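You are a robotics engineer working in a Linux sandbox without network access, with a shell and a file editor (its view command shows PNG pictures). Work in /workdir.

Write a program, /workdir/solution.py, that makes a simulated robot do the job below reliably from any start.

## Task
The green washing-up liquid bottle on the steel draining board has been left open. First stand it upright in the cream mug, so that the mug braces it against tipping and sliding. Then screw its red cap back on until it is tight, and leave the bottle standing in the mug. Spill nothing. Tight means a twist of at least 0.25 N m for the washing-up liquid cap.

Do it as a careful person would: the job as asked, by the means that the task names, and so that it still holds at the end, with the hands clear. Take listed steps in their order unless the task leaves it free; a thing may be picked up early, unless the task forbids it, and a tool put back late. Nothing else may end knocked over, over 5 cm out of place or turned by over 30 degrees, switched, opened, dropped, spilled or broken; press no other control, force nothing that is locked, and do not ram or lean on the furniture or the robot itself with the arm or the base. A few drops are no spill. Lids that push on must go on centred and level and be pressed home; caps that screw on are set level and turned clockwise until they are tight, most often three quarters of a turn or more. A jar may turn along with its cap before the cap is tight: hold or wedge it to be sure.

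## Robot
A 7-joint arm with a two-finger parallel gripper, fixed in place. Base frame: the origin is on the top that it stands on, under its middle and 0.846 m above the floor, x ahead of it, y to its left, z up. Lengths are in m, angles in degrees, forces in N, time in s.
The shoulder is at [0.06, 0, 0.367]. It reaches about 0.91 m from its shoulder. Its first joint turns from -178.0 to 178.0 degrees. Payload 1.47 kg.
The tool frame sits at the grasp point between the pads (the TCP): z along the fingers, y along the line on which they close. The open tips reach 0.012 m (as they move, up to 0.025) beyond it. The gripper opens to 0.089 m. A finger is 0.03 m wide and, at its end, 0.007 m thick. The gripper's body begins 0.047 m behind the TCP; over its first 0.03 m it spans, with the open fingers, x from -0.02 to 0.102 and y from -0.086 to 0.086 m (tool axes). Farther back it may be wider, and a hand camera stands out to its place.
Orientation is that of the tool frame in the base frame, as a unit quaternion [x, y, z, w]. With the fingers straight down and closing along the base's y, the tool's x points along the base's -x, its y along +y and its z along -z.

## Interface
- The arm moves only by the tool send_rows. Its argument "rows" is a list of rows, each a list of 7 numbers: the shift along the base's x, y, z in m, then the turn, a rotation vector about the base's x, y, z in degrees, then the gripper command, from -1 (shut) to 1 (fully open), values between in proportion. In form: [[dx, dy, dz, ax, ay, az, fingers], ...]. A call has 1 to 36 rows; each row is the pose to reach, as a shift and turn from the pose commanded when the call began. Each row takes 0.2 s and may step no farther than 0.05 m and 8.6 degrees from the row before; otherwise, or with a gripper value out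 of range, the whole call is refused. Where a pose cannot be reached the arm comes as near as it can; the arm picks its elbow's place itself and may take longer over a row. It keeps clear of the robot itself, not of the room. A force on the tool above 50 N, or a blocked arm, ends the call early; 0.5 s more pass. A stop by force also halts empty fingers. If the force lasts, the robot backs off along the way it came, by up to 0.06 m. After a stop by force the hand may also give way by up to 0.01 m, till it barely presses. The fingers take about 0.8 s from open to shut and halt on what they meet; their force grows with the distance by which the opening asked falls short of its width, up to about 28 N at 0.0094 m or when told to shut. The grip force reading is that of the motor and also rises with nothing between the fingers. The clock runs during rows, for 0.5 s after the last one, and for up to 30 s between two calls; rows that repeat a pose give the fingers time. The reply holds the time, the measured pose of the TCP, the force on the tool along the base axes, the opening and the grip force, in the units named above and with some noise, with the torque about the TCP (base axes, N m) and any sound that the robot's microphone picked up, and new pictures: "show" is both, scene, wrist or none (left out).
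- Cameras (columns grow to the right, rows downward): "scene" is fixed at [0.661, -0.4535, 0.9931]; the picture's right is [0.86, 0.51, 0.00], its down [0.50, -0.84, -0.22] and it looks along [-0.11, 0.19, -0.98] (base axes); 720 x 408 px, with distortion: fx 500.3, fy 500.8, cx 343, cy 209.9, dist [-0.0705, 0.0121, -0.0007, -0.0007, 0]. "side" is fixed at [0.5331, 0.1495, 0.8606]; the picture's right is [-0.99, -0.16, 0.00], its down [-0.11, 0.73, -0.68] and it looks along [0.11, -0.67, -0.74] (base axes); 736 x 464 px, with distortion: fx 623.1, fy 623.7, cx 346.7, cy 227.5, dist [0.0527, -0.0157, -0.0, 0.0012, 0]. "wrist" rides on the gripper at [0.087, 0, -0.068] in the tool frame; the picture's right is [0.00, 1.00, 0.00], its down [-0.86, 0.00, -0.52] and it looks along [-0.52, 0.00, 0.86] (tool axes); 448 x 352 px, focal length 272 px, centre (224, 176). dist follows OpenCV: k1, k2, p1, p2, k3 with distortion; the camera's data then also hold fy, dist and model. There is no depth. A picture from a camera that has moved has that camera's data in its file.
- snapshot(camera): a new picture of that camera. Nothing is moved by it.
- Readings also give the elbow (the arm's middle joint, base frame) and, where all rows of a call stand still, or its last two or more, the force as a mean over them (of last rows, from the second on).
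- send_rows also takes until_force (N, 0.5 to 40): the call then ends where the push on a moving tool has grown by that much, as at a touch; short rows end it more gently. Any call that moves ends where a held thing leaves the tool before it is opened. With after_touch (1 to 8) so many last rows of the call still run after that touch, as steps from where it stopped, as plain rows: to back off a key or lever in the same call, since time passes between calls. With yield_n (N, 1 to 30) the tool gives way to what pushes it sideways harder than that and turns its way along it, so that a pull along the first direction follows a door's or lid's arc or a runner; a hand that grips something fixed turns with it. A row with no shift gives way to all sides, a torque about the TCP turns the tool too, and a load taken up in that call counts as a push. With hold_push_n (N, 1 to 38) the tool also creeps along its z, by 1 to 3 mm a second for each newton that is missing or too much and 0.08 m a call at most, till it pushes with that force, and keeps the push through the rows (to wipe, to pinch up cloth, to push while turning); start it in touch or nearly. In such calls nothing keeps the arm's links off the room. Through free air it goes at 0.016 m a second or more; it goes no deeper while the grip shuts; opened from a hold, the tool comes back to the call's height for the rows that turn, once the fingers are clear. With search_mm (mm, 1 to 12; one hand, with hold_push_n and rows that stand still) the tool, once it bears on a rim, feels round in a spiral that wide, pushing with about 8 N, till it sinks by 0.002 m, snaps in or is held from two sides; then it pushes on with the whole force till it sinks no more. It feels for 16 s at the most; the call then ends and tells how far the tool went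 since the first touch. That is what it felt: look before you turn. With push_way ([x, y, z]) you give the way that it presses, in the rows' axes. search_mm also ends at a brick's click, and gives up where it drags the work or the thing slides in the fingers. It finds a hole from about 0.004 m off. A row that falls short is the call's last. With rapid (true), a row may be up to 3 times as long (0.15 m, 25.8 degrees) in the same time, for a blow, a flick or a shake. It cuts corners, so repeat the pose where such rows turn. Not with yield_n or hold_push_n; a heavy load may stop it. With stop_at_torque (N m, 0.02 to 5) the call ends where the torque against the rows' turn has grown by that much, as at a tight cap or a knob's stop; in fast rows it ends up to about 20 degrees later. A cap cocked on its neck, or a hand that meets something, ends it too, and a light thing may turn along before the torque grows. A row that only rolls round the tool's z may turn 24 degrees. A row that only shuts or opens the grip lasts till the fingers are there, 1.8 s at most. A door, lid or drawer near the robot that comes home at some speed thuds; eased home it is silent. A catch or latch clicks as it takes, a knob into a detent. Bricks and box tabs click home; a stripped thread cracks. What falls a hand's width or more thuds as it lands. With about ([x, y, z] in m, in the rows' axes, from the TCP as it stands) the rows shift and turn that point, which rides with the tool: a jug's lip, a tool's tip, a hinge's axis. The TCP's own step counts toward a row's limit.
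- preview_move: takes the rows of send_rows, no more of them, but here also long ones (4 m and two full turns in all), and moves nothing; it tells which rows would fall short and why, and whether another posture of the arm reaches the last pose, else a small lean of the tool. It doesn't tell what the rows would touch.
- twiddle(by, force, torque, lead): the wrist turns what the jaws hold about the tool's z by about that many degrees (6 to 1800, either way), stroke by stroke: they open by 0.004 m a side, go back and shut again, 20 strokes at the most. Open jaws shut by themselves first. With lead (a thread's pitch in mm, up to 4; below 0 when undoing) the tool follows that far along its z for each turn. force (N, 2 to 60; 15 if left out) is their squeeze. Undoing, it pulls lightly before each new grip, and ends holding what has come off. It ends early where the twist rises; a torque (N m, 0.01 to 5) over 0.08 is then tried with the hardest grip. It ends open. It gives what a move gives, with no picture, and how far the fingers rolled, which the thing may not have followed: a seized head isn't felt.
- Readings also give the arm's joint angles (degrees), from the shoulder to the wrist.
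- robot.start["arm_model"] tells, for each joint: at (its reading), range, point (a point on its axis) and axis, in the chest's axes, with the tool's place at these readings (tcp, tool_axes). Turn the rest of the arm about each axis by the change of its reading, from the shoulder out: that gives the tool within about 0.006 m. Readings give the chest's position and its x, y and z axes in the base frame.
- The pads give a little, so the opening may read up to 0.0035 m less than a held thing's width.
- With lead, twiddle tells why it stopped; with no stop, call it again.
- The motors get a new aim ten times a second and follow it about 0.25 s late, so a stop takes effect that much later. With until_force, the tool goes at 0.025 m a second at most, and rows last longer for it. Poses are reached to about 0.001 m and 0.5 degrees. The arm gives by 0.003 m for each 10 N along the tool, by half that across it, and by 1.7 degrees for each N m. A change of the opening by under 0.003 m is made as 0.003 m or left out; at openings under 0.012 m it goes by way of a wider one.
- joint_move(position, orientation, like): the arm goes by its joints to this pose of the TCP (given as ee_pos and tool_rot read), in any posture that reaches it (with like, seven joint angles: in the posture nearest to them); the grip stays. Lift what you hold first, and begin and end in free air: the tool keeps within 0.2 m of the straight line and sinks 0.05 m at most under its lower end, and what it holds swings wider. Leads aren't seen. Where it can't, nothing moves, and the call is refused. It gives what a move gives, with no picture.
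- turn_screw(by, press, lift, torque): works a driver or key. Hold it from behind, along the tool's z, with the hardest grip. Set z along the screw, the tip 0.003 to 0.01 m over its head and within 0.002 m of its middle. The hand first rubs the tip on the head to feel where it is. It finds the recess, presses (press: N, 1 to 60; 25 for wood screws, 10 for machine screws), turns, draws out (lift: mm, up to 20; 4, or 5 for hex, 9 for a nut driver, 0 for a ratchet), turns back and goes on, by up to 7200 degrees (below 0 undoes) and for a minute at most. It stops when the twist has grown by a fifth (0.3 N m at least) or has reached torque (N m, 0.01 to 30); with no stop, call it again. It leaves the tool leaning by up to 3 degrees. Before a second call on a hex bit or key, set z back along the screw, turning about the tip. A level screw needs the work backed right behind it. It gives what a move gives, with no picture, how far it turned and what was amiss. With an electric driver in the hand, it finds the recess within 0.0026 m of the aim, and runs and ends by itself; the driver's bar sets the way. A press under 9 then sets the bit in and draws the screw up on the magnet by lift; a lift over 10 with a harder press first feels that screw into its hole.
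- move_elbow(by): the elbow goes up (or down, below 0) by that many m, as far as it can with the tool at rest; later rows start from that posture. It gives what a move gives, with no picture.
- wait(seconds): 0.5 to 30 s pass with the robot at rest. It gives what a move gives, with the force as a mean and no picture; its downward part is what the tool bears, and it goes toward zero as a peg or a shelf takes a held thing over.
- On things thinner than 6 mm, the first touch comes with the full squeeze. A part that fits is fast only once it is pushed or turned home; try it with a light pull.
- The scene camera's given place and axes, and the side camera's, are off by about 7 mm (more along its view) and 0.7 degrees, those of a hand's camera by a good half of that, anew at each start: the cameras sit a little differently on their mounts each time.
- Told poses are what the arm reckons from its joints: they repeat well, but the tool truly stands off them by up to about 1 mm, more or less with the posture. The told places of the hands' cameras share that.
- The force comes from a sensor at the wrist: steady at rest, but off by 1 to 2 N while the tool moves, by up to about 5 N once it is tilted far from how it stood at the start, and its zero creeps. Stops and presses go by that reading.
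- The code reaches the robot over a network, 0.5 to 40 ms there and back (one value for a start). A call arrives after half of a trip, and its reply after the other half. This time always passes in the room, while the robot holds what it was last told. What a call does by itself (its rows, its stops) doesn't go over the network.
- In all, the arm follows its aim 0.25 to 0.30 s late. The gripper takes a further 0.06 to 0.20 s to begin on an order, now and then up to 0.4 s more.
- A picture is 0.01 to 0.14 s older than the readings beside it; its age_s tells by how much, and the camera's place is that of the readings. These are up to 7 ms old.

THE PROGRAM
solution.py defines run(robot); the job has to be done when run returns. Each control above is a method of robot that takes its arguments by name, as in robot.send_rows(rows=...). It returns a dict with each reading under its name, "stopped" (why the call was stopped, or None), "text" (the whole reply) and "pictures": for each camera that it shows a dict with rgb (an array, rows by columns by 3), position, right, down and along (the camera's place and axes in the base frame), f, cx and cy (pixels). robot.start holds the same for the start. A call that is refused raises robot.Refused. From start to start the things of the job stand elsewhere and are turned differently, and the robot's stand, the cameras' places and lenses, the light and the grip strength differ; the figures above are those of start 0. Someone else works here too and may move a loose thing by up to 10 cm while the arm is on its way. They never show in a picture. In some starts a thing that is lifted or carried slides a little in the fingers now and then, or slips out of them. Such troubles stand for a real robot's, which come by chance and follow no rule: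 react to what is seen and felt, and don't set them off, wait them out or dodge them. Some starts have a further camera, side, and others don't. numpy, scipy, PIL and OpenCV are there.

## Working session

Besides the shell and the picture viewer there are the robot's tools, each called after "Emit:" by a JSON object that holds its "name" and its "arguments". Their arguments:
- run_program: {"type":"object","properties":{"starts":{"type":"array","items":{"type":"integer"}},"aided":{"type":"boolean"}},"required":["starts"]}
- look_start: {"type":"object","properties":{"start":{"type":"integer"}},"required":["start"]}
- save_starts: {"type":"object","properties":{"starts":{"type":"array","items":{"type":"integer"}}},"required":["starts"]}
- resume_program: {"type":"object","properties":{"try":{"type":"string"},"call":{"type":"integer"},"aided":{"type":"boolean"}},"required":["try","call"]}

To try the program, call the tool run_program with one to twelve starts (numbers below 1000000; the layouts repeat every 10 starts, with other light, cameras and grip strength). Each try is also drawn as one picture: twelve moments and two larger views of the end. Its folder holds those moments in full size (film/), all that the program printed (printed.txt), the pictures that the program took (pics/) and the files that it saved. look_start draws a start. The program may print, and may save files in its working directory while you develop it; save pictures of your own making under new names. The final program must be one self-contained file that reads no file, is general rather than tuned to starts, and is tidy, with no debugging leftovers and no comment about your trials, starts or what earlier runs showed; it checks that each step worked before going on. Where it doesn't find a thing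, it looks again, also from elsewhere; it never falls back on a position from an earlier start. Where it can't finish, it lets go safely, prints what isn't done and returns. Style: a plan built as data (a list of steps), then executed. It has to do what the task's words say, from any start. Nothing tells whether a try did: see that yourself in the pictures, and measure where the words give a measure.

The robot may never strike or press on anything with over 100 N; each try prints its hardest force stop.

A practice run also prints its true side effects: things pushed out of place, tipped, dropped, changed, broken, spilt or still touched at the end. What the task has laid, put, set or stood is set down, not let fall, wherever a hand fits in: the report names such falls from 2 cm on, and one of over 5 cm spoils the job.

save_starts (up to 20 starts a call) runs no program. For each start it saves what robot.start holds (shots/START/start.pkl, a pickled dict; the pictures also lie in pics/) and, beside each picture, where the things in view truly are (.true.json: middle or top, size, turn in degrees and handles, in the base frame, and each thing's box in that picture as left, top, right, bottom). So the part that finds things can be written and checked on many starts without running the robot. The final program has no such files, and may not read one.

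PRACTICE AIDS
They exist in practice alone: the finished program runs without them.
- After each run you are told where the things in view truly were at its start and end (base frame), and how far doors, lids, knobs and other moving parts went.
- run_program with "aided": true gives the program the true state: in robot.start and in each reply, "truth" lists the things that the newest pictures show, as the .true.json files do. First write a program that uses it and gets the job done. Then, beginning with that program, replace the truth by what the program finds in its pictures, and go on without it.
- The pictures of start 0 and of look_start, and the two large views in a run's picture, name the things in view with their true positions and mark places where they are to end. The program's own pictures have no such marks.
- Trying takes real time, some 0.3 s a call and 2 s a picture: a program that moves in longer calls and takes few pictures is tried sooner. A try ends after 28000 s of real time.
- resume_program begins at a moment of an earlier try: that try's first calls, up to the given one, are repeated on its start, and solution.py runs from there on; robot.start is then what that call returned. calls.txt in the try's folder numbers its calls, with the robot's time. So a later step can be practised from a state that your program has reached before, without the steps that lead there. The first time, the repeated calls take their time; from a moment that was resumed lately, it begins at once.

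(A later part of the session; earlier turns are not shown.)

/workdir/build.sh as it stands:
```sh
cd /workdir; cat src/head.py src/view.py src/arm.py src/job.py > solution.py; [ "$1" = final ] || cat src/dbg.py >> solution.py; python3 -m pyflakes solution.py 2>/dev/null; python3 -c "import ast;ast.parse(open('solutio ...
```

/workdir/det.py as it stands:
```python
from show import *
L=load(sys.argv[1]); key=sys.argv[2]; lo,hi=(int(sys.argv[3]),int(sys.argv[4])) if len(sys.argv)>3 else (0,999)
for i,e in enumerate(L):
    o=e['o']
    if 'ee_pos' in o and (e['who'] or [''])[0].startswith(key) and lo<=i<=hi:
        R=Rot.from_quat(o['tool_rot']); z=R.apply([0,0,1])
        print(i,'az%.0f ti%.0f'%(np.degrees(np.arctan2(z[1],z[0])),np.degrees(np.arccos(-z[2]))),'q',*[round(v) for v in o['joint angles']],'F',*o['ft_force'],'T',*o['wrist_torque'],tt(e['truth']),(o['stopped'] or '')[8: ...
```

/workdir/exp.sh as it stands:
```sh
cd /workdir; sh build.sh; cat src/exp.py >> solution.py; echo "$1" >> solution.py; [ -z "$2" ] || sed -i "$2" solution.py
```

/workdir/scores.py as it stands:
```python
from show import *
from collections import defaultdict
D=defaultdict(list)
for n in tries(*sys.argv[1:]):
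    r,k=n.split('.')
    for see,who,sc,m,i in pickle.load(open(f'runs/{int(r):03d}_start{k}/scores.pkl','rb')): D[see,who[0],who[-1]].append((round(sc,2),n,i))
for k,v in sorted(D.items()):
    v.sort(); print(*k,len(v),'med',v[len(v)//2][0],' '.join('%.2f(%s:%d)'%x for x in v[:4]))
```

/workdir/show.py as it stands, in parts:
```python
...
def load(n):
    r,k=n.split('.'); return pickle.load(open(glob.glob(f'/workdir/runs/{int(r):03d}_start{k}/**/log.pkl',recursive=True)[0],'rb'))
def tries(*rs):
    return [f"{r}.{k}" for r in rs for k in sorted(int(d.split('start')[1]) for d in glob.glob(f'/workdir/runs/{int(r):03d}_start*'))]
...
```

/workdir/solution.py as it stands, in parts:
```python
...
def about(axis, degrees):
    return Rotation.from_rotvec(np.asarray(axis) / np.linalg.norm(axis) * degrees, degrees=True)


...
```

Emit:
{"name": "run_program", "arguments": {"starts": [40,45,50,51,52,53,54,55,56,57,58,59], "aided": true}}

```text
start 40: the program ran to its end; ended at 198 s after 104 calls; force stops 0; side effects: none; picture: runs/056_start40/film.png
truly, at the start (base frame, m): washing-up liquid bottle middle [0.733, -0.46, 0.143], turned -173.0 degrees; china mug top [0.7, -0.247, 0.059], turned -152.0 degrees
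truly, at the end (base frame, m): washing-up liquid bottle middle [0.697, -0.265, 0.15], turned -32.0 degrees; washing-up liquid cap middle [0.697, -0.265, 0.237], turned 98.0 degrees; mug middle [0.685, -0.259, 0.099], turned -172.0 degrees
The bottle stands in the mug with its cap tight.

start 45: the program ran to its end; ended at 196 s after 99 calls; force stops 0; side effects: none; picture: runs/056_start45/film.png
truly, at the start (base frame, m): washing-up liquid bottle middle [0.66, -0.39, 0.143], turned 26.0 degrees; china mug top [0.824, -0.17, 0.059], turned -44.0 degrees; washing-up liquid cap middle [0.629, -0.332, 0.06], turned 135.0 degrees
truly, at the end (base frame, m): washing-up liquid bottle middle [0.822, -0.186, 0.15], turned 153.0 degrees; washing-up liquid cap middle [0.822, -0.186, 0.237], turned 90.0 degrees; mug middle [0.835, -0.192, 0.099], turned -59.0 degrees
truly, parts that move: cold tap spout turns from 0 (shut) to 60 (open) degrees: 0 at the start, 0 to 0 on the way, 0 at the end; cold tap lever turns from 0 (shut) to 60 (open) degrees: -0 at the start, -0 to -0 on the way, -0 at the end; pedal bin lid turns from 0 (shut) to 75 (open) degrees: -0 at the start, -0 to -0 on the way, -0 at the end
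The bottle stands in the mug with its cap tight.

start 50: the program ran to its end; ended at 263 s after 139 calls; force stops 0; side effects: none; picture: runs/056_start50/film.png
truly, at the start (base frame, m): washing-up liquid bottle middle [0.733, -0.46, 0.143], turned -173.0 degrees; china mug top [0.7, -0.247, 0.059], turned -152.0 degrees
truly, at the end (base frame, m): washing-up liquid bottle middle [0.695, -0.264, 0.15], turned -30.0 degrees; washing-up liquid cap middle [0.695, -0.264, 0.237], turned 20.0 degrees; mug middle [0.683, -0.258, 0.099], turned -172.0 degrees
The bottle stands in the mug with its cap tight.

start 51: the program ran to its end; ended at 196 s after 96 calls; force stops 0; side effects: none; picture: runs/056_start51/film.png
truly, at the start (base frame, m): washing-up liquid bottle middle [0.757, -0.431, 0.143], turned -177.0 degrees; china mug top [0.706, -0.178, 0.059], turned 69.0 degrees; washing-up liquid cap middle [0.594, -0.368, 0.06], turned 135.0 degrees; mug middle [0.712, -0.161, 0.099], turned 69.0 degrees
truly, at the end (base frame, m): washing-up liquid bottle middle [0.702, -0.193, 0.15], turned -24.0 degrees; washing-up liquid cap middle [0.702, -0.193, 0.237], turned 97.0 degrees; mug middle [0.717, -0.169, 0.099], turned 55.0 degrees
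The bottle stands in the mug with its cap tight.

start 52: the program ran to its end; ended at 201 s after 104 calls; force stops 1, the hardest at 52 N; side effects: none; picture: runs/056_start52/film.png
truly, at the start (base frame, m): washing-up liquid bottle middle [0.614, -0.235, 0.143], turned 144.0 degrees; china mug top [0.792, -0.206, 0.059], turned -179.0 degrees; washing-up liquid cap middle [0.594, -0.368, 0.06], turned 135.0 degrees
truly, at the end (base frame, m): washing-up liquid bottle middle [0.788, -0.221, 0.15], turned -23.0 degrees; washing-up liquid cap middle [0.788, -0.221, 0.237], turned 104.0 degrees; mug middle [0.775, -0.208, 0.099], turned 168.0 degrees
truly, parts that move: cold tap spout turns from 0 (shut) to 60 (open) degrees: 0 at the start, 0 to 0 on the way, 0 at the end; cold tap lever turns from 0 (shut) to 60 (open) degrees: -0 at the start, -0 to -0 on the way, -0 at the end; pedal bin lid turns from 0 (shut) to 75 (open) degrees: -0 at the start, -0 to -0 on the way, -0 at the end
Could not pick up the bottle: stopped in row 6: the held thing left the tool; the commanded pose is now the measured one
The twist ended early: stopped in row 6: the force on the tool passed its limit at 52 N (the readings are from after the stop); the commanded pose is now the measured one
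The bottle stands in the mug with its cap tight.

start 53: the program ran to its end; ended at 211 s after 106 calls; force stops 0; side effects: none; picture: runs/056_start53/film.png
truly, at the start (base frame, m): washing-up liquid bottle middle [0.811, -0.323, 0.143], turned 90.0 degrees; china mug top [0.638, -0.242, 0.059], turned 166.0 degrees; mug middle [0.62, -0.237, 0.099], turned 166.0 degrees; washing-up liquid cap middle [0.594, -0.368, 0.06], turned 135.0 degrees
truly, at the end (base frame, m): washing-up liquid bottle middle [0.632, -0.257, 0.15], turned -38.0 degrees; washing-up liquid cap middle [0.632, -0.257, 0.237], turned 80.0 degrees; mug middle [0.623, -0.24, 0.099], turned 150.0 degrees
truly, parts that move: cold tap spout turns from 0 (shut) to 60 (open) degrees: 0 at the start, 0 to 0 on the way, 0 at the end; cold tap lever turns from 0 (shut) to 60 (open) degrees: -0 at the start, -0 to -0 on the way, -0 at the end
The bottle stands in the mug with its cap tight.

start 54: the program ran to its end; ended at 252 s after 131 calls; force stops 0; side effects: none; picture: runs/056_start54/film.png
truly, at the start (base frame, m): washing-up liquid bottle middle [0.742, -0.437, 0.143], turned 58.0 degrees; china mug top [0.754, -0.209, 0.059], turned 145.0 degrees
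truly, at the end (base frame, m): washing-up liquid bottle middle [0.753, -0.226, 0.15], turned -16.0 degrees; washing-up liquid cap middle [0.753, -0.226, 0.237], turned 101.0 degrees; mug middle [0.745, -0.202, 0.099], turned 126.0 degrees
truly, parts that move: cold tap spout turns from 0 (shut) to 60 (open) degrees: 0 at the start, 0 to 0 on the way, 0 at the end
The bottle stands in the mug with its cap tight.

start 55: the program ran to its end; ended at 311 s after 161 calls; force stops 1, the hardest at 52 N; side effects: none; picture: runs/056_start55/film.png
truly, at the start (base frame, m): washing-up liquid bottle middle [0.66, -0.39, 0.143], turned 26.0 degrees; china mug top [0.824, -0.17, 0.059], turned -44.0 degrees
truly, at the end (base frame, m): washing-up liquid bottle middle [0.821, -0.187, 0.15], turned 165.0 degrees; china mug top [0.824, -0.177, 0.059], turned -58.0 degrees; washing-up liquid cap middle [0.821, -0.187, 0.237], turned 101.0 degrees; mug middle [0.833, -0.192, 0.099], turned -58.0 degrees
truly, parts that move: cold tap spout turns from 0 (shut) to 60 (open) degrees: 0 at the start, 0 to 0 on the way, 0 at the end; cold tap lever turns from 0 (shut) to 60 (open) degrees: -0 at the start, -0 to -0 on the way, -0 at the end; pedal bin lid turns from 0 (shut) to 75 (open) degrees: -0 at the start, -0 to -0 on the way, -0 at the end
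Could not tighten the cap: stopped in row 4: the arm was blocked (hand on something outside); the commanded pose is now the measured one
The twist ended early: stopped in row 6: the force on the tool passed its limit at 52 N (the readings are from after the stop); the commanded pose is now the measured one
The bottle stands in the mug with its cap tight.

start 56: the program ran to its end; ended at 247 s after 129 calls; force stops 0; side effects: none; picture: runs/056_start56/film.png
truly, at the start (base frame, m): washing-up liquid bottle middle [0.795, -0.409, 0.143], turned 156.0 degrees; china mug top [0.634, -0.247, 0.059], turned -67.0 degrees
truly, at the end (base frame, m): washing-up liquid bottle middle [0.631, -0.26, 0.15], turned -22.0 degrees; washing-up liquid cap middle [0.631, -0.26, 0.237], turned 83.0 degrees; mug middle [0.639, -0.268, 0.099], turned -75.0 degrees
truly, parts that move: cold tap lever turns from 0 (shut) to 60 (open) degrees: -0 at the start, -0 to -0 on the way, -0 at the end; cold tap spout turns from 0 (shut) to 60 (open) degrees: 0 at the start, 0 to 0 on the way, 0 at the end
The bottle stands in the mug with its cap tight.

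start 57: the program ran to its end; ended at 277 s after 143 calls; force stops 0; side effects: none; picture: runs/056_start57/film.png
truly, at the start (base frame, m): washing-up liquid bottle middle [0.648, -0.507, 0.143], turned 50.0 degrees; china mug top [0.648, -0.274, 0.059], turned 74.0 degrees
truly, at the end (base frame, m): washing-up liquid bottle middle [0.644, -0.288, 0.15], turned -22.0 degrees; china mug top [0.648, -0.279, 0.059], turned 65.0 degrees; washing-up liquid cap middle [0.644, -0.288, 0.237], turned 58.0 degrees; mug middle [0.656, -0.263, 0.099], turned 65.0 degrees
Could not pick up the bottle: stopped in row 6: the held thing left the tool; the commanded pose is now the measured one
The bottle stands in the mug with its cap tight.

start 58: the program ran to its end; ended at 342 s after 177 calls; force stops 0; side effects: none; picture: runs/056_start58/film.png
truly, at the start (base frame, m): washing-up liquid bottle middle [0.641, -0.24, 0.143], turned 11.0 degrees; china mug top [0.718, -0.18, 0.059], turned 31.0 degrees
truly, at the end (base frame, m): washing-up liquid bottle middle [0.717, -0.193, 0.15], turned 172.0 degrees; washing-up liquid cap middle [0.717, -0.193, 0.237], turned 117.0 degrees; mug middle [0.734, -0.175, 0.099], turned 26.0 degrees
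truly, parts that move: cold tap spout turns from 0 (shut) to 60 (open) degrees: 0 at the start, 0 to 0 on the way, 0 at the end; pedal bin lid turns from 0 (shut) to 75 (open) degrees: -0 at the start, -0 to -0 on the way, -0 at the end
The bottle stands in the mug with its cap tight.

start 59: the program ran to its end; ended at 250 s after 128 calls; force stops 0; side effects: none; picture: runs/056_start59/film.png
truly, at the start (base frame, m): washing-up liquid bottle middle [0.707, -0.379, 0.143], turned -109.0 degrees; china mug top [0.674, -0.209, 0.059], turned 108.0 degrees
truly, at the end (base frame, m): washing-up liquid bottle middle [0.669, -0.226, 0.15], turned 150.0 degrees; washing-up liquid cap middle [0.669, -0.226, 0.237], turned 83.0 degrees; mug middle [0.676, -0.199, 0.099], turned 86.0 degrees
The bottle stands in the mug with its cap tight.
```

```bash
cd /workdir && python3 rounds.py 56; python3 summ.py 56 2>&1| cut -c1-400; python3 scores.py 56; python3 det.py 56.55 tight 80 112 | cut -c1-230
```

```text
56.40 [99] off -2.4,-1.5 jamB-22 251>270 B-24 M-20 F27.7>24.0 
56.45 [93] off -2.2,-0.1 jamB-24 254>270 B-26 M-14 F27.1>25.3 
56.50 [109] off -0.7,1.2 jamB-30 331>352 B-11 M-10 F27.9>25.1 
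      [134] off -0.7,1.2 jamB-30 352>352 B-13 M-10 F28.3>24.7 
56.51 [91] off -0.9,0.3 jamB-26 250>270 B-18 M-14 F26.7>24.4 
56.52 [98] off -1.9,0.7 jamB-29 251>270 B-14 M-13 F27.2>1.4 r6@52
56.53 [101] off -2.2,-0.6 jamB-22 252>271 B-27 M-16 F28.2>25.7 
56.54 [101] off -2.5,1.9 jamB-29 252>269 B-13 M-11 F28.2>24.5 
      [126] off -2.5,-1.2 jamB-26 269>271 B-9 M-8 F27.5>24.2 
56.55 [131] off -2.6,-1.1 jamB-26 255>270 B-25 M-9 F27.8>4.6 r6@52
      [156] off -1.8,0.8 jamB-30 271>271 B-9 M-2 F27.4>25.5 
56.56 [91] off -1.0,0.2 jamB-27 251>269 B-6 M-4 F27.3>23.7 
      [124] off 0.0,0.0 jamB-27 269>271 B-6 M-4 F26.9>23.4 
56.57 [114] off -2.0,0.3 jamB-27 250>269 B-7 M-5 F27.2>23.3 
      [138] off -1.0,0.2 jamB-27 268>271 B-5 M-4 F27.9>23.2 
56.58 [99] off -2.2,-0.2 jamB-26 252>267 B-6 M-4 F29.0>23.9 
      [123] off -0.3,-0.9 jamB-24 268>268 B-2 M0 F27.7>24.6 
      [148] off -2.2,-0.3 jamB-26 268>268 B-2 M0 F28.1>23.7 
      [172] off -1.3,-0.6 jamB-26 268>267 B-2 M0 F28.1>23.1 
56.59 [99] off -1.6,1.5 jamB-27 252>270 B-25 M-6 F27.3>23.8 
      [123] off -1.9,0.6 jamB-27 270>270 B-20 M-16 F27.2>24.8 
56.40 calls 105 turned 245.0 270.0 mugturn -20.0 btilt 0 off [-6, -9] 18:B slid [-1, 1, -15] t0
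56.45 calls 100 turned 250.0 270.0 mugturn -15.0 btilt 0 off [-4, -9] 
56.50 calls 140 turned 329.0 352.0 mugturn -20.0 btilt 0 off [-6, -9] 21:B slid [2, -1, -5] t1; 34:C slid [-1, 0, 3] t7
56.51 calls 97 turned 246.0 270.0 mugturn -14.0 btilt 0 off [-5, -9] 
56.52 calls 105 turned 247.0 270.0 mugturn -13.0 btilt 0 off [-4, -9] 12:B DROPPED from z0.143 to [613, -234, 143] t0; 20:B slid [0, 0, -3] t1
56.53 calls 107 turned 247.0 271.0 mugturn -16.0 btilt 0 off [-6, -15] 23:B slid [1, -1, -7] t0
56.54 calls 132 turned 250.0 271.0 mugturn -19.0 btilt 0 off [-3, -10] 27:B slid [0, 0, -3] t1
56.55 calls 162 turned 246.0 271.0 mugturn -14.0 btilt 0 off [-3, -10] 18:B slid [0, 1, -19] t1
56.56 calls 130 turned 247.0 270.0 mugturn -8.0 btilt 0 off [-3, -10] 
56.57 calls 144 turned 247.0 271.0 mugturn -9.0 btilt 0 off [-4, -9] 18:B slid [1, -1, -17] t0; 26:B DROPPED from z0.143 to [653, -508, 143] t0
56.58 calls 178 turned 247.0 267.0 mugturn -5.0 btilt 0 off [-1, -11] 11:B slid [-2, 0, -14] t0
56.59 calls 129 turned 248.0 271.0 mugturn -22.0 btilt 0 off [-6, -9] 23:B slid [1, -1, -5] t1
see_cap pick_cap find 12 med 0.98 0.96(56.52:28) 0.96(56.53:30) 0.96(56.54:31) 0.96(56.58:29)
see_cap pick_cap pick_cap 12 med 0.97 0.93(56.57:44) 0.94(56.52:30) 0.94(56.53:32) 0.94(56.58:31)
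see_cap screw_cap look_in_mug 49 med 1.0 1.00(56.40:45) 1.00(56.40:56) 1.00(56.40:67) 1.00(56.40:78)
see_cap set_cap held_cap 12 med 0.82 0.77(56.40:34) 0.78(56.54:37) 0.79(56.50:34) 0.79(56.57:49)
see_cap survey survey 12 med 0.96 0.84(56.57:0) 0.87(56.56:0) 0.89(56.50:0) 0.89(56.58:0)
see_cap tighten look_in_mug 66 med 1.0 0.98(56.52:102) 0.98(56.58:103) 0.98(56.58:104) 0.98(56.58:127)
see_collar check_bottle look_in_mug 12 med 0.81 0.72(56.59:28) 0.74(56.40:27) 0.75(56.57:41) 0.80(56.51:21)
see_collar find_bottle find 14 med 0.81 0.65(56.40:7) 0.69(56.52:8) 0.75(56.52:14) 0.77(56.45:8)
see_collar pick_bottle find 3 med 0.84 0.81(56.55:22) 0.84(56.57:22) 0.84(56.58:15)
see_collar pick_bottle grip_neck 17 med 0.61 0.40(56.45:9) 0.41(56.59:16) 0.48(56.55:23) 0.52(56.40:15)
see_collar set_cap look_in_mug 12 med 0.84 0.72(56.40:34) 0.75(56.55:42) 0.79(56.59:35) 0.81(56.45:29)
see_collar survey survey 12 med 0.67 0.44(56.40:0) 0.50(56.55:0) 0.54(56.57:0) 0.56(56.45:0)
see_collar turn_bottle find 7 med 0.83 0.58(56.59:15) 0.62(56.40:14) 0.83(56.55:14) 0.83(56.57:14)
see_collar turn_bottle grip_neck 7 med 0.74 0.41(56.55:8) 0.68(56.40:8) 0.72(56.57:7) 0.74(56.59:9)
see_mug calibrate find 36 med 0.93 0.82(56.58:5) 0.84(56.40:5) 0.86(56.59:7) 0.88(56.58:3)
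see_mug check_bottle find 12 med 0.84 0.81(56.50:27) 0.81(56.56:19) 0.82(56.40:27) 0.82(56.53:29)
see_mug place_bottle find 12 med 0.97 0.76(56.56:13) 0.94(56.51:15) 0.96(56.40:21) 0.97(56.50:21)
see_mug screw_cap find 49 med 0.85 0.81(56.58:46) 0.82(56.45:50) 0.82(56.50:56) 0.82(56.50:66)
see_mug set_cap find 12 med 0.86 0.81(56.50:34) 0.81(56.55:42) 0.83(56.57:49) 0.83(56.59:35)
see_mug survey survey 12 med 0.92 0.85(56.59:0) 0.86(56.54:0) 0.87(56.40:0) 0.88(56.57:0)
see_mug tighten find 66 med 0.85 0.70(56.54:105) 0.71(56.54:130) 0.72(56.40:103) 0.72(56.59:127)
87 az-12 ti30 q -17 37 6 83 -6 31 4 F 0.0 -0.1 0.4 T 0.03 -0.03 0.01 B 823,-167,150 -102 | M 824,-170,59 -44 | C 823,-167,237 -141  
88 az16 ti38 q -34 48 28 72 2 32 -37 F 0.2 0.0 0.3 T 0.01 -0.01 0.0 B 823,-167,150 -102 | M 824,-170,59 -44 | C 823,-167,237 -141  
89 az16 ti38 q -35 50 28 74 2 28 -38 F 0.1 0.0 0.4 T 0.01 -0.01 0.01 B 823,-167,150 -102 | M 824,-170,59 -44 | C 823,-167,237 -141  
90 az16 ti38 q -35 50 28 74 2 28 -38 F 0.1 0.1 0.4 T 0.02 -0.02 0.01 B 824,-168,150 -102 | M 824,-170,59 -44 | C 824,-168,237 -141  
91 az16 ti38 q -35 50 28 74 2 28 -38 F 0.0 -0.1 -0.8 T 0.03 -0.04 0.01 B 823,-168,154 -102 | M 824,-170,59 -44 | C 824,-168,241 -141  
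92 az-41 ti38 q 8 49 -26 74 -5 28 41 F -0.1 -0.2 -0.1 T 0.07 -0.02 0.01 B 822,-172,154 -158 | M 824,-170,59 -45 | C 822,-172,242 163  
93 az-41 ti38 q 8 49 -26 74 -5 28 41 F 0.3 0.1 1.2 T 0.05 0.0 -0.01 B 822,-171,150 -158 | M 824,-170,59 -45 | C 822,-171,237 163 in row 8: the force on the tool  
94 az-41 ti38 q 8 49 -26 74 -5 28 41 F 0.1 -0.2 0.5 T 0.06 -0.02 0.0 B 822,-171,150 -158 | M 824,-170,59 -45 | C 822,-171,237 163  
95 az-41 ti38 q 8 47 -26 73 -5 32 40 F 0.1 -0.1 0.5 T 0.06 -0.03 -0.01 B 822,-171,150 -158 | M 824,-170,59 -45 | C 822,-171,237 163  
96 az-41 ti38 q 2 45 -16 72 -16 32 46 F 0.0 -0.2 0.6 T 0.06 -0.03 0.01 B 822,-171,150 -158 | M 824,-170,59 -45 | C 822,-171,237 163  ['out of reach, approached as far as the arm can: row 1']
97 az-13 ti30 q -19 36 8 83 -9 30 6 F 0.3 -0.2 0.2 T 0.05 0.0 0.02 B 822,-171,150 -158 | M 824,-170,59 -45 | C 822,-171,237 163  
98 az22 ti34 q -46 57 49 65 -24 44 -122 F 0.0 0.1 0.3 T 0.0 -0.01 -0.01 B 822,-171,150 -158 | M 824,-170,59 -45 | C 822,-171,237 163  
99 az22 ti34 q -33 49 25 66 5 42 -135 F -0.1 0.1 0.3 T 0.0 -0.03 -0.01 B 822,-171,150 -158 | M 824,-170,59 -45 | C 822,-171,237 163  ['out of reach, approached as far as the arm can: row 1']
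100 az22 ti34 q -33 50 25 67 5 39 -136 F -0.2 0.1 0.5 T -0.01 -0.02 0.0 B 822,-171,150 -158 | M 824,-170,59 -45 | C 822,-171,237 163  
101 az22 ti34 q -33 51 25 67 5 39 -136 F -0.3 0.0 1.0 T 0.03 -0.07 0.0 B 822,-171,150 -158 | M 824,-170,59 -45 | C 822,-171,237 163 in row 11: the force on the tool 
102 az21 ti35 q -33 50 25 69 5 37 -136 F 0.5 -0.1 8.5 T 0.03 -0.11 -0.02 B 822,-171,150 -158 | M 824,-170,59 -45 | C 822,-171,237 162  
103 az21 ti35 q -35 48 26 73 6 35 -138 F 1.0 0.6 14.3 T 0.05 -0.11 -0.02 B 817,-172,151 -158 t3 | M 824,-170,59 -45 | C 812,-174,238 162 t4  
104 az21 ti35 q -36 48 27 73 6 35 -138 F 1.6 1.0 24.6 T 0.14 -0.2 -0.01 B 817,-173,151 -158 t3 | M 824,-170,59 -45 | C 812,-174,238 163 t4  
105 az22 ti35 q -36 48 27 73 6 35 -138 F 1.8 0.9 28.2 T 0.12 -0.26 -0.01 B 817,-173,151 -158 t3 | M 824,-170,59 -45 | C 812,-174,238 162 t3  
106 az0 ti34 q -24 43 12 80 3 25 -110 F 1.8 0.2 26.3 T 0.09 -0.29 0.02 B 818,-179,151 -179 t3 | M 824,-170,59 -45 | C 813,-180,238 141 t3  
107 az-12 ti35 q -15 41 1 82 0 22 -93 F 0.7 0.3 3.4 T 0.0 0.03 -0.02 B 819,-180,151 176 t3 | M 824,-170,59 -45 | C 814,-179,238 130 t3 in row 4: the arm was blocked (h 
109 az-12 ti34 q 8 -3 -5 130 -25 22 -54 F -0.1 0.1 0.0 T 0.0 -0.06 -0.01 B 823,-180,150 177 | M 824,-170,59 -45 | C 823,-180,237 130  
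110 az3 ti20 q 7 1 -4 118 0 40 0 F 0.3 0.1 0.3 T -0.01 0.02 0.0 B 823,-180,150 177 | M 824,-170,59 -45 | C 823,-180,237 130  
111 az-12 ti30 q -8 37 -5 83 6 31 -4 F 0.2 -0.1 0.4 T 0.03 0.0 0.01 B 823,-180,150 177 | M 824,-170,59 -45 | C 823,-180,237 130  
112 az-26 ti38 q 0 44 -17 78 2 23 16 F 0.1 -0.1 0.7 T 0.06 0.01 -0.01 B 823,-180,150 177 | M 824,-170,59 -45 | C 823,-180,237 130  
```

```bash
cd /workdir && python3 show.py 56.40 15 26 | cut -c1-150; python3 show.py 56.50 30 58 | cut -c1-150; python3 - <<'E'
from show import *
for n in tries(56):
    L=load(n); print(n,[i-1 for i,e in enumerate(L) if 'wedge_bottle' in e['who'] and 'wedge_bottle' not in L[i-1]['who']],end='; ')
E
sh exp.sh "ROUNDS=[prof(47,25,2),prof(40,25,2)]" 's/max() > 5:/max() > 50:/; s/^EDGE = .*/EDGE = np.array([0,0.011,0.025])/; s/^        arm.opening = 0$/        arm.opening = 0.022/'
```

```text
15 34 pick_bot 729,-456,250 F0.7 w46.1 * B 733,-459,143 149 | M 700,-247,59 -152 | C 594,-368,60 135  
16 35 pick_bot 732,-458,211 F0.7 w46.1  B 733,-459,143 149 | M 700,-247,59 -152 | C 594,-368,60 135  
17 37 pick_bot 732,-457,212 F1.0 w16.3  B 733,-459,143 149 | M 700,-247,59 -152 | C 594,-368,60 135  
18 38 pick_bot 732,-458,236 F-0.2 w14.9  B 732,-459,152 149 | M 700,-247,59 -152 | C 594,-368,60 135  
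19 40 pick_bot 694,-420,236 F-0.4 w14.9  B 695,-421,152 149 | M 700,-247,59 -152 | C 594,-368,60 135  
20 41 place_bo 694,-420,333 F-0.3 w14.9  B 694,-421,249 149 | M 700,-247,59 -152 | C 594,-368,60 135  
21 45 place_bo 613,-216,334 F-0.4 w14.9 * B 614,-217,250 158 | M 700,-247,59 -152 | C 594,-368,60 135  
22 46 place_bo 699,-246,334 F-0.4 w14.9  B 700,-247,248 155 | M 700,-247,59 -152 | C 594,-368,60 135  
23 51 place_bo 699,-246,247 F-0.3 w14.9  B 701,-247,162 155 | M 700,-247,59 -152 | C 594,-368,60 135  
24 53 place_bo 699,-247,236 F0.8 w14.9  B 701,-247,150 155 | M 700,-247,59 -152 | C 594,-368,60 135 8: the force on the tool changed by 
25 54 place_bo 699,-246,236 F0.3 w46.1  B 701,-247,150 155 | M 700,-247,59 -152 | C 594,-368,60 135  
26 55 check_bo 699,-246,264 F0.3 w46.1  B 701,-247,150 155 | M 700,-247,59 -152 | C 594,-368,60 135  
30 67 pick_cap 593,-366,87 F1.2 w45.9 * B 703,-248,150 158 | M 700,-248,59 -152 | C 594,-368,60 135  
31 69 pick_cap 593,-367,55 F1.2 w45.9  B 703,-248,150 158 | M 700,-248,59 -152 | C 594,-368,60 135  
32 70 pick_cap 593,-367,55 F1.5 w29.7  B 703,-248,150 158 | M 700,-248,59 -152 | C 594,-368,60 135  
33 73 pick_cap 592,-367,265 F0.6 w29.1  B 703,-248,150 158 | M 700,-248,59 -152 | C 593,-367,270 142 t4  
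34 76 set_cap 651,-266,265 F0.3 w29.1 * B 703,-248,150 158 | M 700,-248,59 -152 | C 651,-266,273 -160 t7  
35 78 set_cap 703,-248,246 F0.1 w29.1  B 703,-248,150 158 | M 700,-248,59 -152 | C 702,-248,254 -160 t7  
36 79 set_cap 703,-248,247 F0.3 w29.1  B 703,-248,150 158 | M 700,-248,59 -152 | C 702,-248,254 -160 t7  
37 82 set_cap 702,-248,234 F0.4 w29.1  B 703,-247,150 158 t1 | M 700,-247,59 -152 | C 701,-248,242 -160 t7 14: the force on the tool changed b 
38 84 screw_ca 703,-249,234 F13.8 w29.1  B 703,-248,150 158 t1 | M 700,-247,59 -152 | C 702,-249,241 -160 t8  
39 86 screw_ca 702,-247,234 F14.5 w29.1  B 703,-247,150 157 | M 700,-247,59 -152 | C 702,-246,241 159 t6  
40 88 screw_ca 703,-247,234 F17.5 w29.1  B 703,-247,150 156 | M 700,-247,59 -152 | C 703,-246,241 116 t6  
41 90 screw_ca 704,-248,234 F1.4 w29.1  B 703,-247,150 156 | M 700,-247,59 -152 | C 703,-247,241 116 t5  
42 92 screw_ca 704,-248,234 F1.1 w46.5  B 703,-247,150 156 | M 700,-247,59 -152 | C 703,-247,240 116  
43 92 screw_ca 704,-248,265 F0.8 w46.5  B 703,-247,150 156 | M 700,-247,59 -152 | C 703,-247,240 116  
44 94 screw_ca 704,-248,266 F1.3 w46.5  B 703,-247,150 156 | M 700,-247,59 -152 | C 703,-247,240 116  OOR
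45 96 screw_ca 663,-233,266 F1.3 w88.5 * B 703,-247,150 156 | M 700,-247,59 -152 | C 703,-247,240 116  
46 98 screw_ca 703,-249,265 F0.2 w45.6  B 703,-247,150 156 | M 700,-247,59 -152 | C 703,-247,240 116  
47 100 screw_ca 704,-248,235 F0.4 w45.6  B 703,-247,150 156 | M 700,-247,59 -152 | C 703,-247,240 116  
48 101 screw_ca 704,-248,235 F0.6 w29.1  B 703,-248,150 156 | M 700,-247,59 -152 | C 703,-247,240 116  
49 103 screw_ca 703,-248,235 F16.1 w29.1  B 703,-247,150 156 | M 700,-248,59 -152 | C 703,-247,240 116  
50 105 screw_ca 703,-249,235 F12.5 w29.1  B 703,-248,150 156 | M 700,-248,59 -152 | C 703,-248,240 74  
51 108 screw_ca 703,-248,234 F15.2 w29.1  B 703,-247,150 155 | M 700,-247,59 -152 | C 703,-247,239 32  
52 109 screw_ca 703,-248,234 F2.4 w29.1  B 703,-247,150 155 | M 700,-247,59 -152 | C 703,-248,239 32  
53 111 screw_ca 703,-248,234 F1.2 w45.6  B 704,-247,150 155 | M 700,-247,59 -152 | C 704,-247,239 32  
54 112 screw_ca 703,-248,265 F1.0 w45.6  B 704,-247,150 155 | M 700,-247,59 -152 | C 704,-247,239 32  
55 113 screw_ca 704,-248,265 F1.4 w45.6  B 704,-247,150 155 | M 700,-247,59 -152 | C 704,-247,239 32  OOR
56 115 screw_ca 662,-234,265 F1.4 w88.8 * B 704,-247,150 155 | M 700,-247,59 -152 | C 704,-247,239 32  
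57 117 screw_ca 705,-247,266 F-0.2 w45.9  B 704,-247,150 155 | M 700,-247,59 -152 | C 704,-247,239 32  
58 119 screw_ca 704,-247,233 F0.4 w45.9  B 704,-247,150 155 | M 700,-247,59 -152 | C 704,-247,239 32  
56.40 [89]; 56.45 [82]; 56.50 [99, 123]; 56.51 [81]; 56.52 [87]; 56.53 [91]; 56.54 [91, 115]; 56.55 [97, 120, 145]; 56.56 [81, 114]; 56.57 [104, 128]; 56.58 [89, 113, 137, 162]; 56.59 [89, 113]; 899 solution.py
```

Emit:
{"name": "resume_program", "arguments": {"try": "056_start58", "call": 88, "aided": true}}

```text
start 58: the program crashed; ended at 253 s after 41 calls; force stops 0; side effects: china mug was pushed out of place; picture: runs/057_start58/film.png
truly, at the start (base frame, m): washing-up liquid bottle middle [0.641, -0.24, 0.143], turned 11.0 degrees; china mug top [0.718, -0.18, 0.059], turned 31.0 degrees
truly, at the end (base frame, m): washing-up liquid bottle middle [0.719, -0.197, 0.151], turned 162.0 degrees; china mug top [0.72, -0.192, 0.059], turned -5.0 degrees; washing-up liquid cap middle [0.717, -0.196, 0.238], turned 103.0 degrees; mug middle [0.738, -0.194, 0.099], turned -5.0 degrees
truly, parts that move: cold tap spout turns from 0 (shut) to 60 (open) degrees: 0 at the start, 0 to 0 on the way, 0 at the end; pedal bin lid turns from 0 (shut) to 75 (open) degrees: -0 at the start, -0 to -0 on the way, -0 at the end
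jam [-29, 33, 16, 86, -10, 52, -88] k1.01 turned 252.0 B 175.0 t 3 M 31.0
  [(47.0, 25), (47.0, 50)] [ 1.6 -0.2 23. ] turned 271.0 B 149.0 t 3 M 9.0
jam [-28, 34, 14, 84, -9, 53, -89] k0.97 turned 271.0 B 172.0 t 3 M 9.0
Traceback (most recent call last):
  File "solution.py", line 925, in run
    r=twist2(job,press,axis,rows); note(job,f'  {rows[2:-3]} {r}')
  File "solution.py", line 909, in twist2
    press.relax()
    ~~~~~~~~~~~^^
  File "solution.py", line 451, in relax
    self.go(hold=1)
    ~~~~~~~^^^^^^^^
  File "solution.py", line 447, in go
    self.arm.move(self.point + self.lead, self.lean * self.rot, self.at, step=0.004, hold=hold)
    ~~~~~~~~~~~~~^^^^^^^^^^^^^^^^^^^^^^^^^^^^^^^^^^^^^^^^^^^^^^^^^^^^^^^^^^^^^^^^^^^^^^^^^^^^^^
  File "solution.py", line 367, in move
    return self.follow(poses, at, **options)
           ~~~~~~~~~~~^^^^^^^^^^^^^^^^^^^^^^
  File "solution.py", line 354, in follow
    raise Failed(stopped)
<run_path>.Failed: stopped in row 8: the held thing left the tool; the commanded pose is now the measured one
```

```bash
cd /workdir && python3 - <<'E'
from show import *
import solution as S, cv2
ims=[]
for n in tries(33,46,54,56):
    L=load(n)
    I=[i for i,e in enumerate(L) if e['who'][:1]==['set_cap'] and e['o'].get('pictures')]
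    if not I: continue
    o=L[I[0]]['o']; R=Rot.from_quat(o['tool_rot']); c=np.array(o['ee_pos'])+R.apply(S.CORNER); z=R.apply([0,0,1]); az=np.degrees(np.arctan2(z[1],z[0]))
    C=L[I[0]]['truth']['washing-up liquid cap']; true=S.about(S.UP,-az).apply(np.array(C['centre'])-c)*1000
    o2=L[I[0]+2]['o']; c2=np.array(o2['ee_pos'])+Rot.from_quat(o2['tool_rot']).apply(S.CORNER)
    w0=next(e['o']['width'] for e in L if e['who'][:1]==['pick_cap'] and e['o'].get('width',1)<.035)
    print(n,'tilt %.0f'%np.degrees(np.arccos(-z[2])),'true',true.round(1),C.get('tilt'),'seen z %.1f'%((0.248+0.008-c2[2])*1000),w0,o['width'])
    if n in('56.50','56.51','56.55','56.52'): ims.append(cv2.resize(o['pictures']['wrist']['rgb'][150:330,134:314,::-1],None,fx=2.5,fy=2.5))
cv2.imwrite('v/held.png',np.hstack(ims))
E
```

```text
33.20 tilt 30 true [ 0.7 -0.8  3.9] 0 seen z 2.5 0.0296 0.0296
33.21 tilt 30 true [ 1.7 -0.4  4.9] 0 seen z 4.4 0.0296 0.0296
33.22 tilt 30 true [3.3 0.3 4.8] 0 seen z 4.1 0.0296 0.0296
33.23 tilt 30 true [1.7 0.1 4. ] 0 seen z 3.7 0.0296 0.0296
33.24 tilt 30 true [-1.  -0.1  4.2] 2 seen z 5.0 0.0295 0.0292
33.25 tilt 38 true [0.1 0.5 5. ] 0 seen z 3.5 0.0296 0.0296
33.26 tilt 30 true [ 3.7 -1.   4.8] 1 seen z 3.8 0.0293 0.0293
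33.27 tilt 30 true [1.1 0.3 5.6] 2 seen z 6.7 0.0293 0.0293
33.28 tilt 30 true [ 2.1 -0.   4.9] 0 seen z 4.7 0.0295 0.0295
33.29 tilt 30 true [1.7 0.5 5.3] 0 seen z 4.9 0.0297 0.0297
46.20 tilt 30 true [ 0.3 -0.3  4.5] 0 seen z 3.1 0.0296 0.0296
46.22 tilt 30 true [ 2.8 -0.1  5. ] 0 seen z 4.6 0.0296 0.0296
46.30 tilt 30 true [ 2.2 -0.2  4.2] 0 seen z 4.0 0.0296 0.0296
46.31 tilt 30 true [1.6 0.1 4.9] 0 seen z 3.5 0.0296 0.0296
46.32 tilt 30 true [ 2.2 -0.   4.8] 0 seen z 3.4 0.0296 0.0296
46.33 tilt 30 true [ 2.9 -0.5  4.7] 3 seen z 2.7 0.0296 0.0293
46.34 tilt 30 true [0.9 0.1 4.9] 0 seen z 4.0 0.0296 0.0296
46.35 tilt 38 true [ 2.  -0.2  4.7] 0 seen z 4.3 0.0295 0.0295
46.36 tilt 30 true [ 2.8 -0.3  4.8] 0 seen z 4.8 0.0293 0.0293
46.37 tilt 30 true [ 2.  -0.2  4.3] 0 seen z 3.7 0.0291 0.0291
46.38 tilt 30 true [0.2 0.7 5.3] 2 seen z 6.1 0.0296 0.0292
46.39 tilt 30 true [1.7 0.2 5.3] 0 seen z 4.7 0.0295 0.0295
54.33 tilt 30 true [ 2.9 -0.4  4.8] 0 seen z 3.6 0.0296 0.0296
54.35 tilt 38 true [1.6 0.3 4.6] 0 seen z 3.0 0.0295 0.0295
54.41 tilt 30 true [ 1.  -0.5  4.2] 0 seen z 3.2 0.0297 0.0297
54.42 tilt 30 true [ 1.5 -0.2  5.1] 1 seen z 4.0 0.0295 0.0293
54.43 tilt 30 true [1.9 0.  4.1] 1 seen z 4.6 0.0296 0.0296
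54.44 tilt 30 true [1.4 0.1 4.9] 0 seen z 4.4 0.0296 0.0296
54.46 tilt 30 true [3.7 0.8 4.8] 0 seen z 2.7 0.0293 0.0293
54.47 tilt 30 true [2.1 0.  4.8] 0 seen z 3.3 0.029 0.029
54.48 tilt 30 true [1.  0.7 4.8] 0 seen z 3.8 0.0297 0.0297
54.49 tilt 30 true [2.5 0.  5.2] 0 seen z 3.9 0.0297 0.0297
56.40 tilt 30 true [ 2.1 -0.9  5.4] 3 seen z 2.6 0.0295 0.0293
56.45 tilt 38 true [2.7 0.9 4.3] 0 seen z 4.5 0.0297 0.0297
56.50 tilt 30 true [-0.3  0.1  8.1] 7 seen z 9.4 0.0297 0.0291
56.51 tilt 30 true [ 1.4 -0.2  4.8] 0 seen z 3.9 0.0297 0.0297
56.52 tilt 30 true [1.  0.3 4.8] 2 seen z 3.4 0.0295 0.0292
56.53 tilt 30 true [1.5 0.5 4.5] 2 seen z 2.4 0.0297 0.0291
56.54 tilt 30 true [ 0.6 -0.1  5. ] 0 seen z 6.1 0.0297 0.0297
56.55 tilt 38 true [1.3 0.2 5.1] 0 seen z 6.2 0.0296 0.0296
56.56 tilt 30 true [1.4 0.  5. ] 0 seen z 4.4 0.029 0.029
56.57 tilt 30 true [1.6 0.4 6.1] 3 seen z 6.6 0.0292 0.0292
56.58 tilt 30 true [1.9 0.4 4.1] 0 seen z 3.9 0.0295 0.0295
56.59 tilt 30 true [-0.1  0.1  5. ] 0 seen z 3.7 0.0297 0.0297
```

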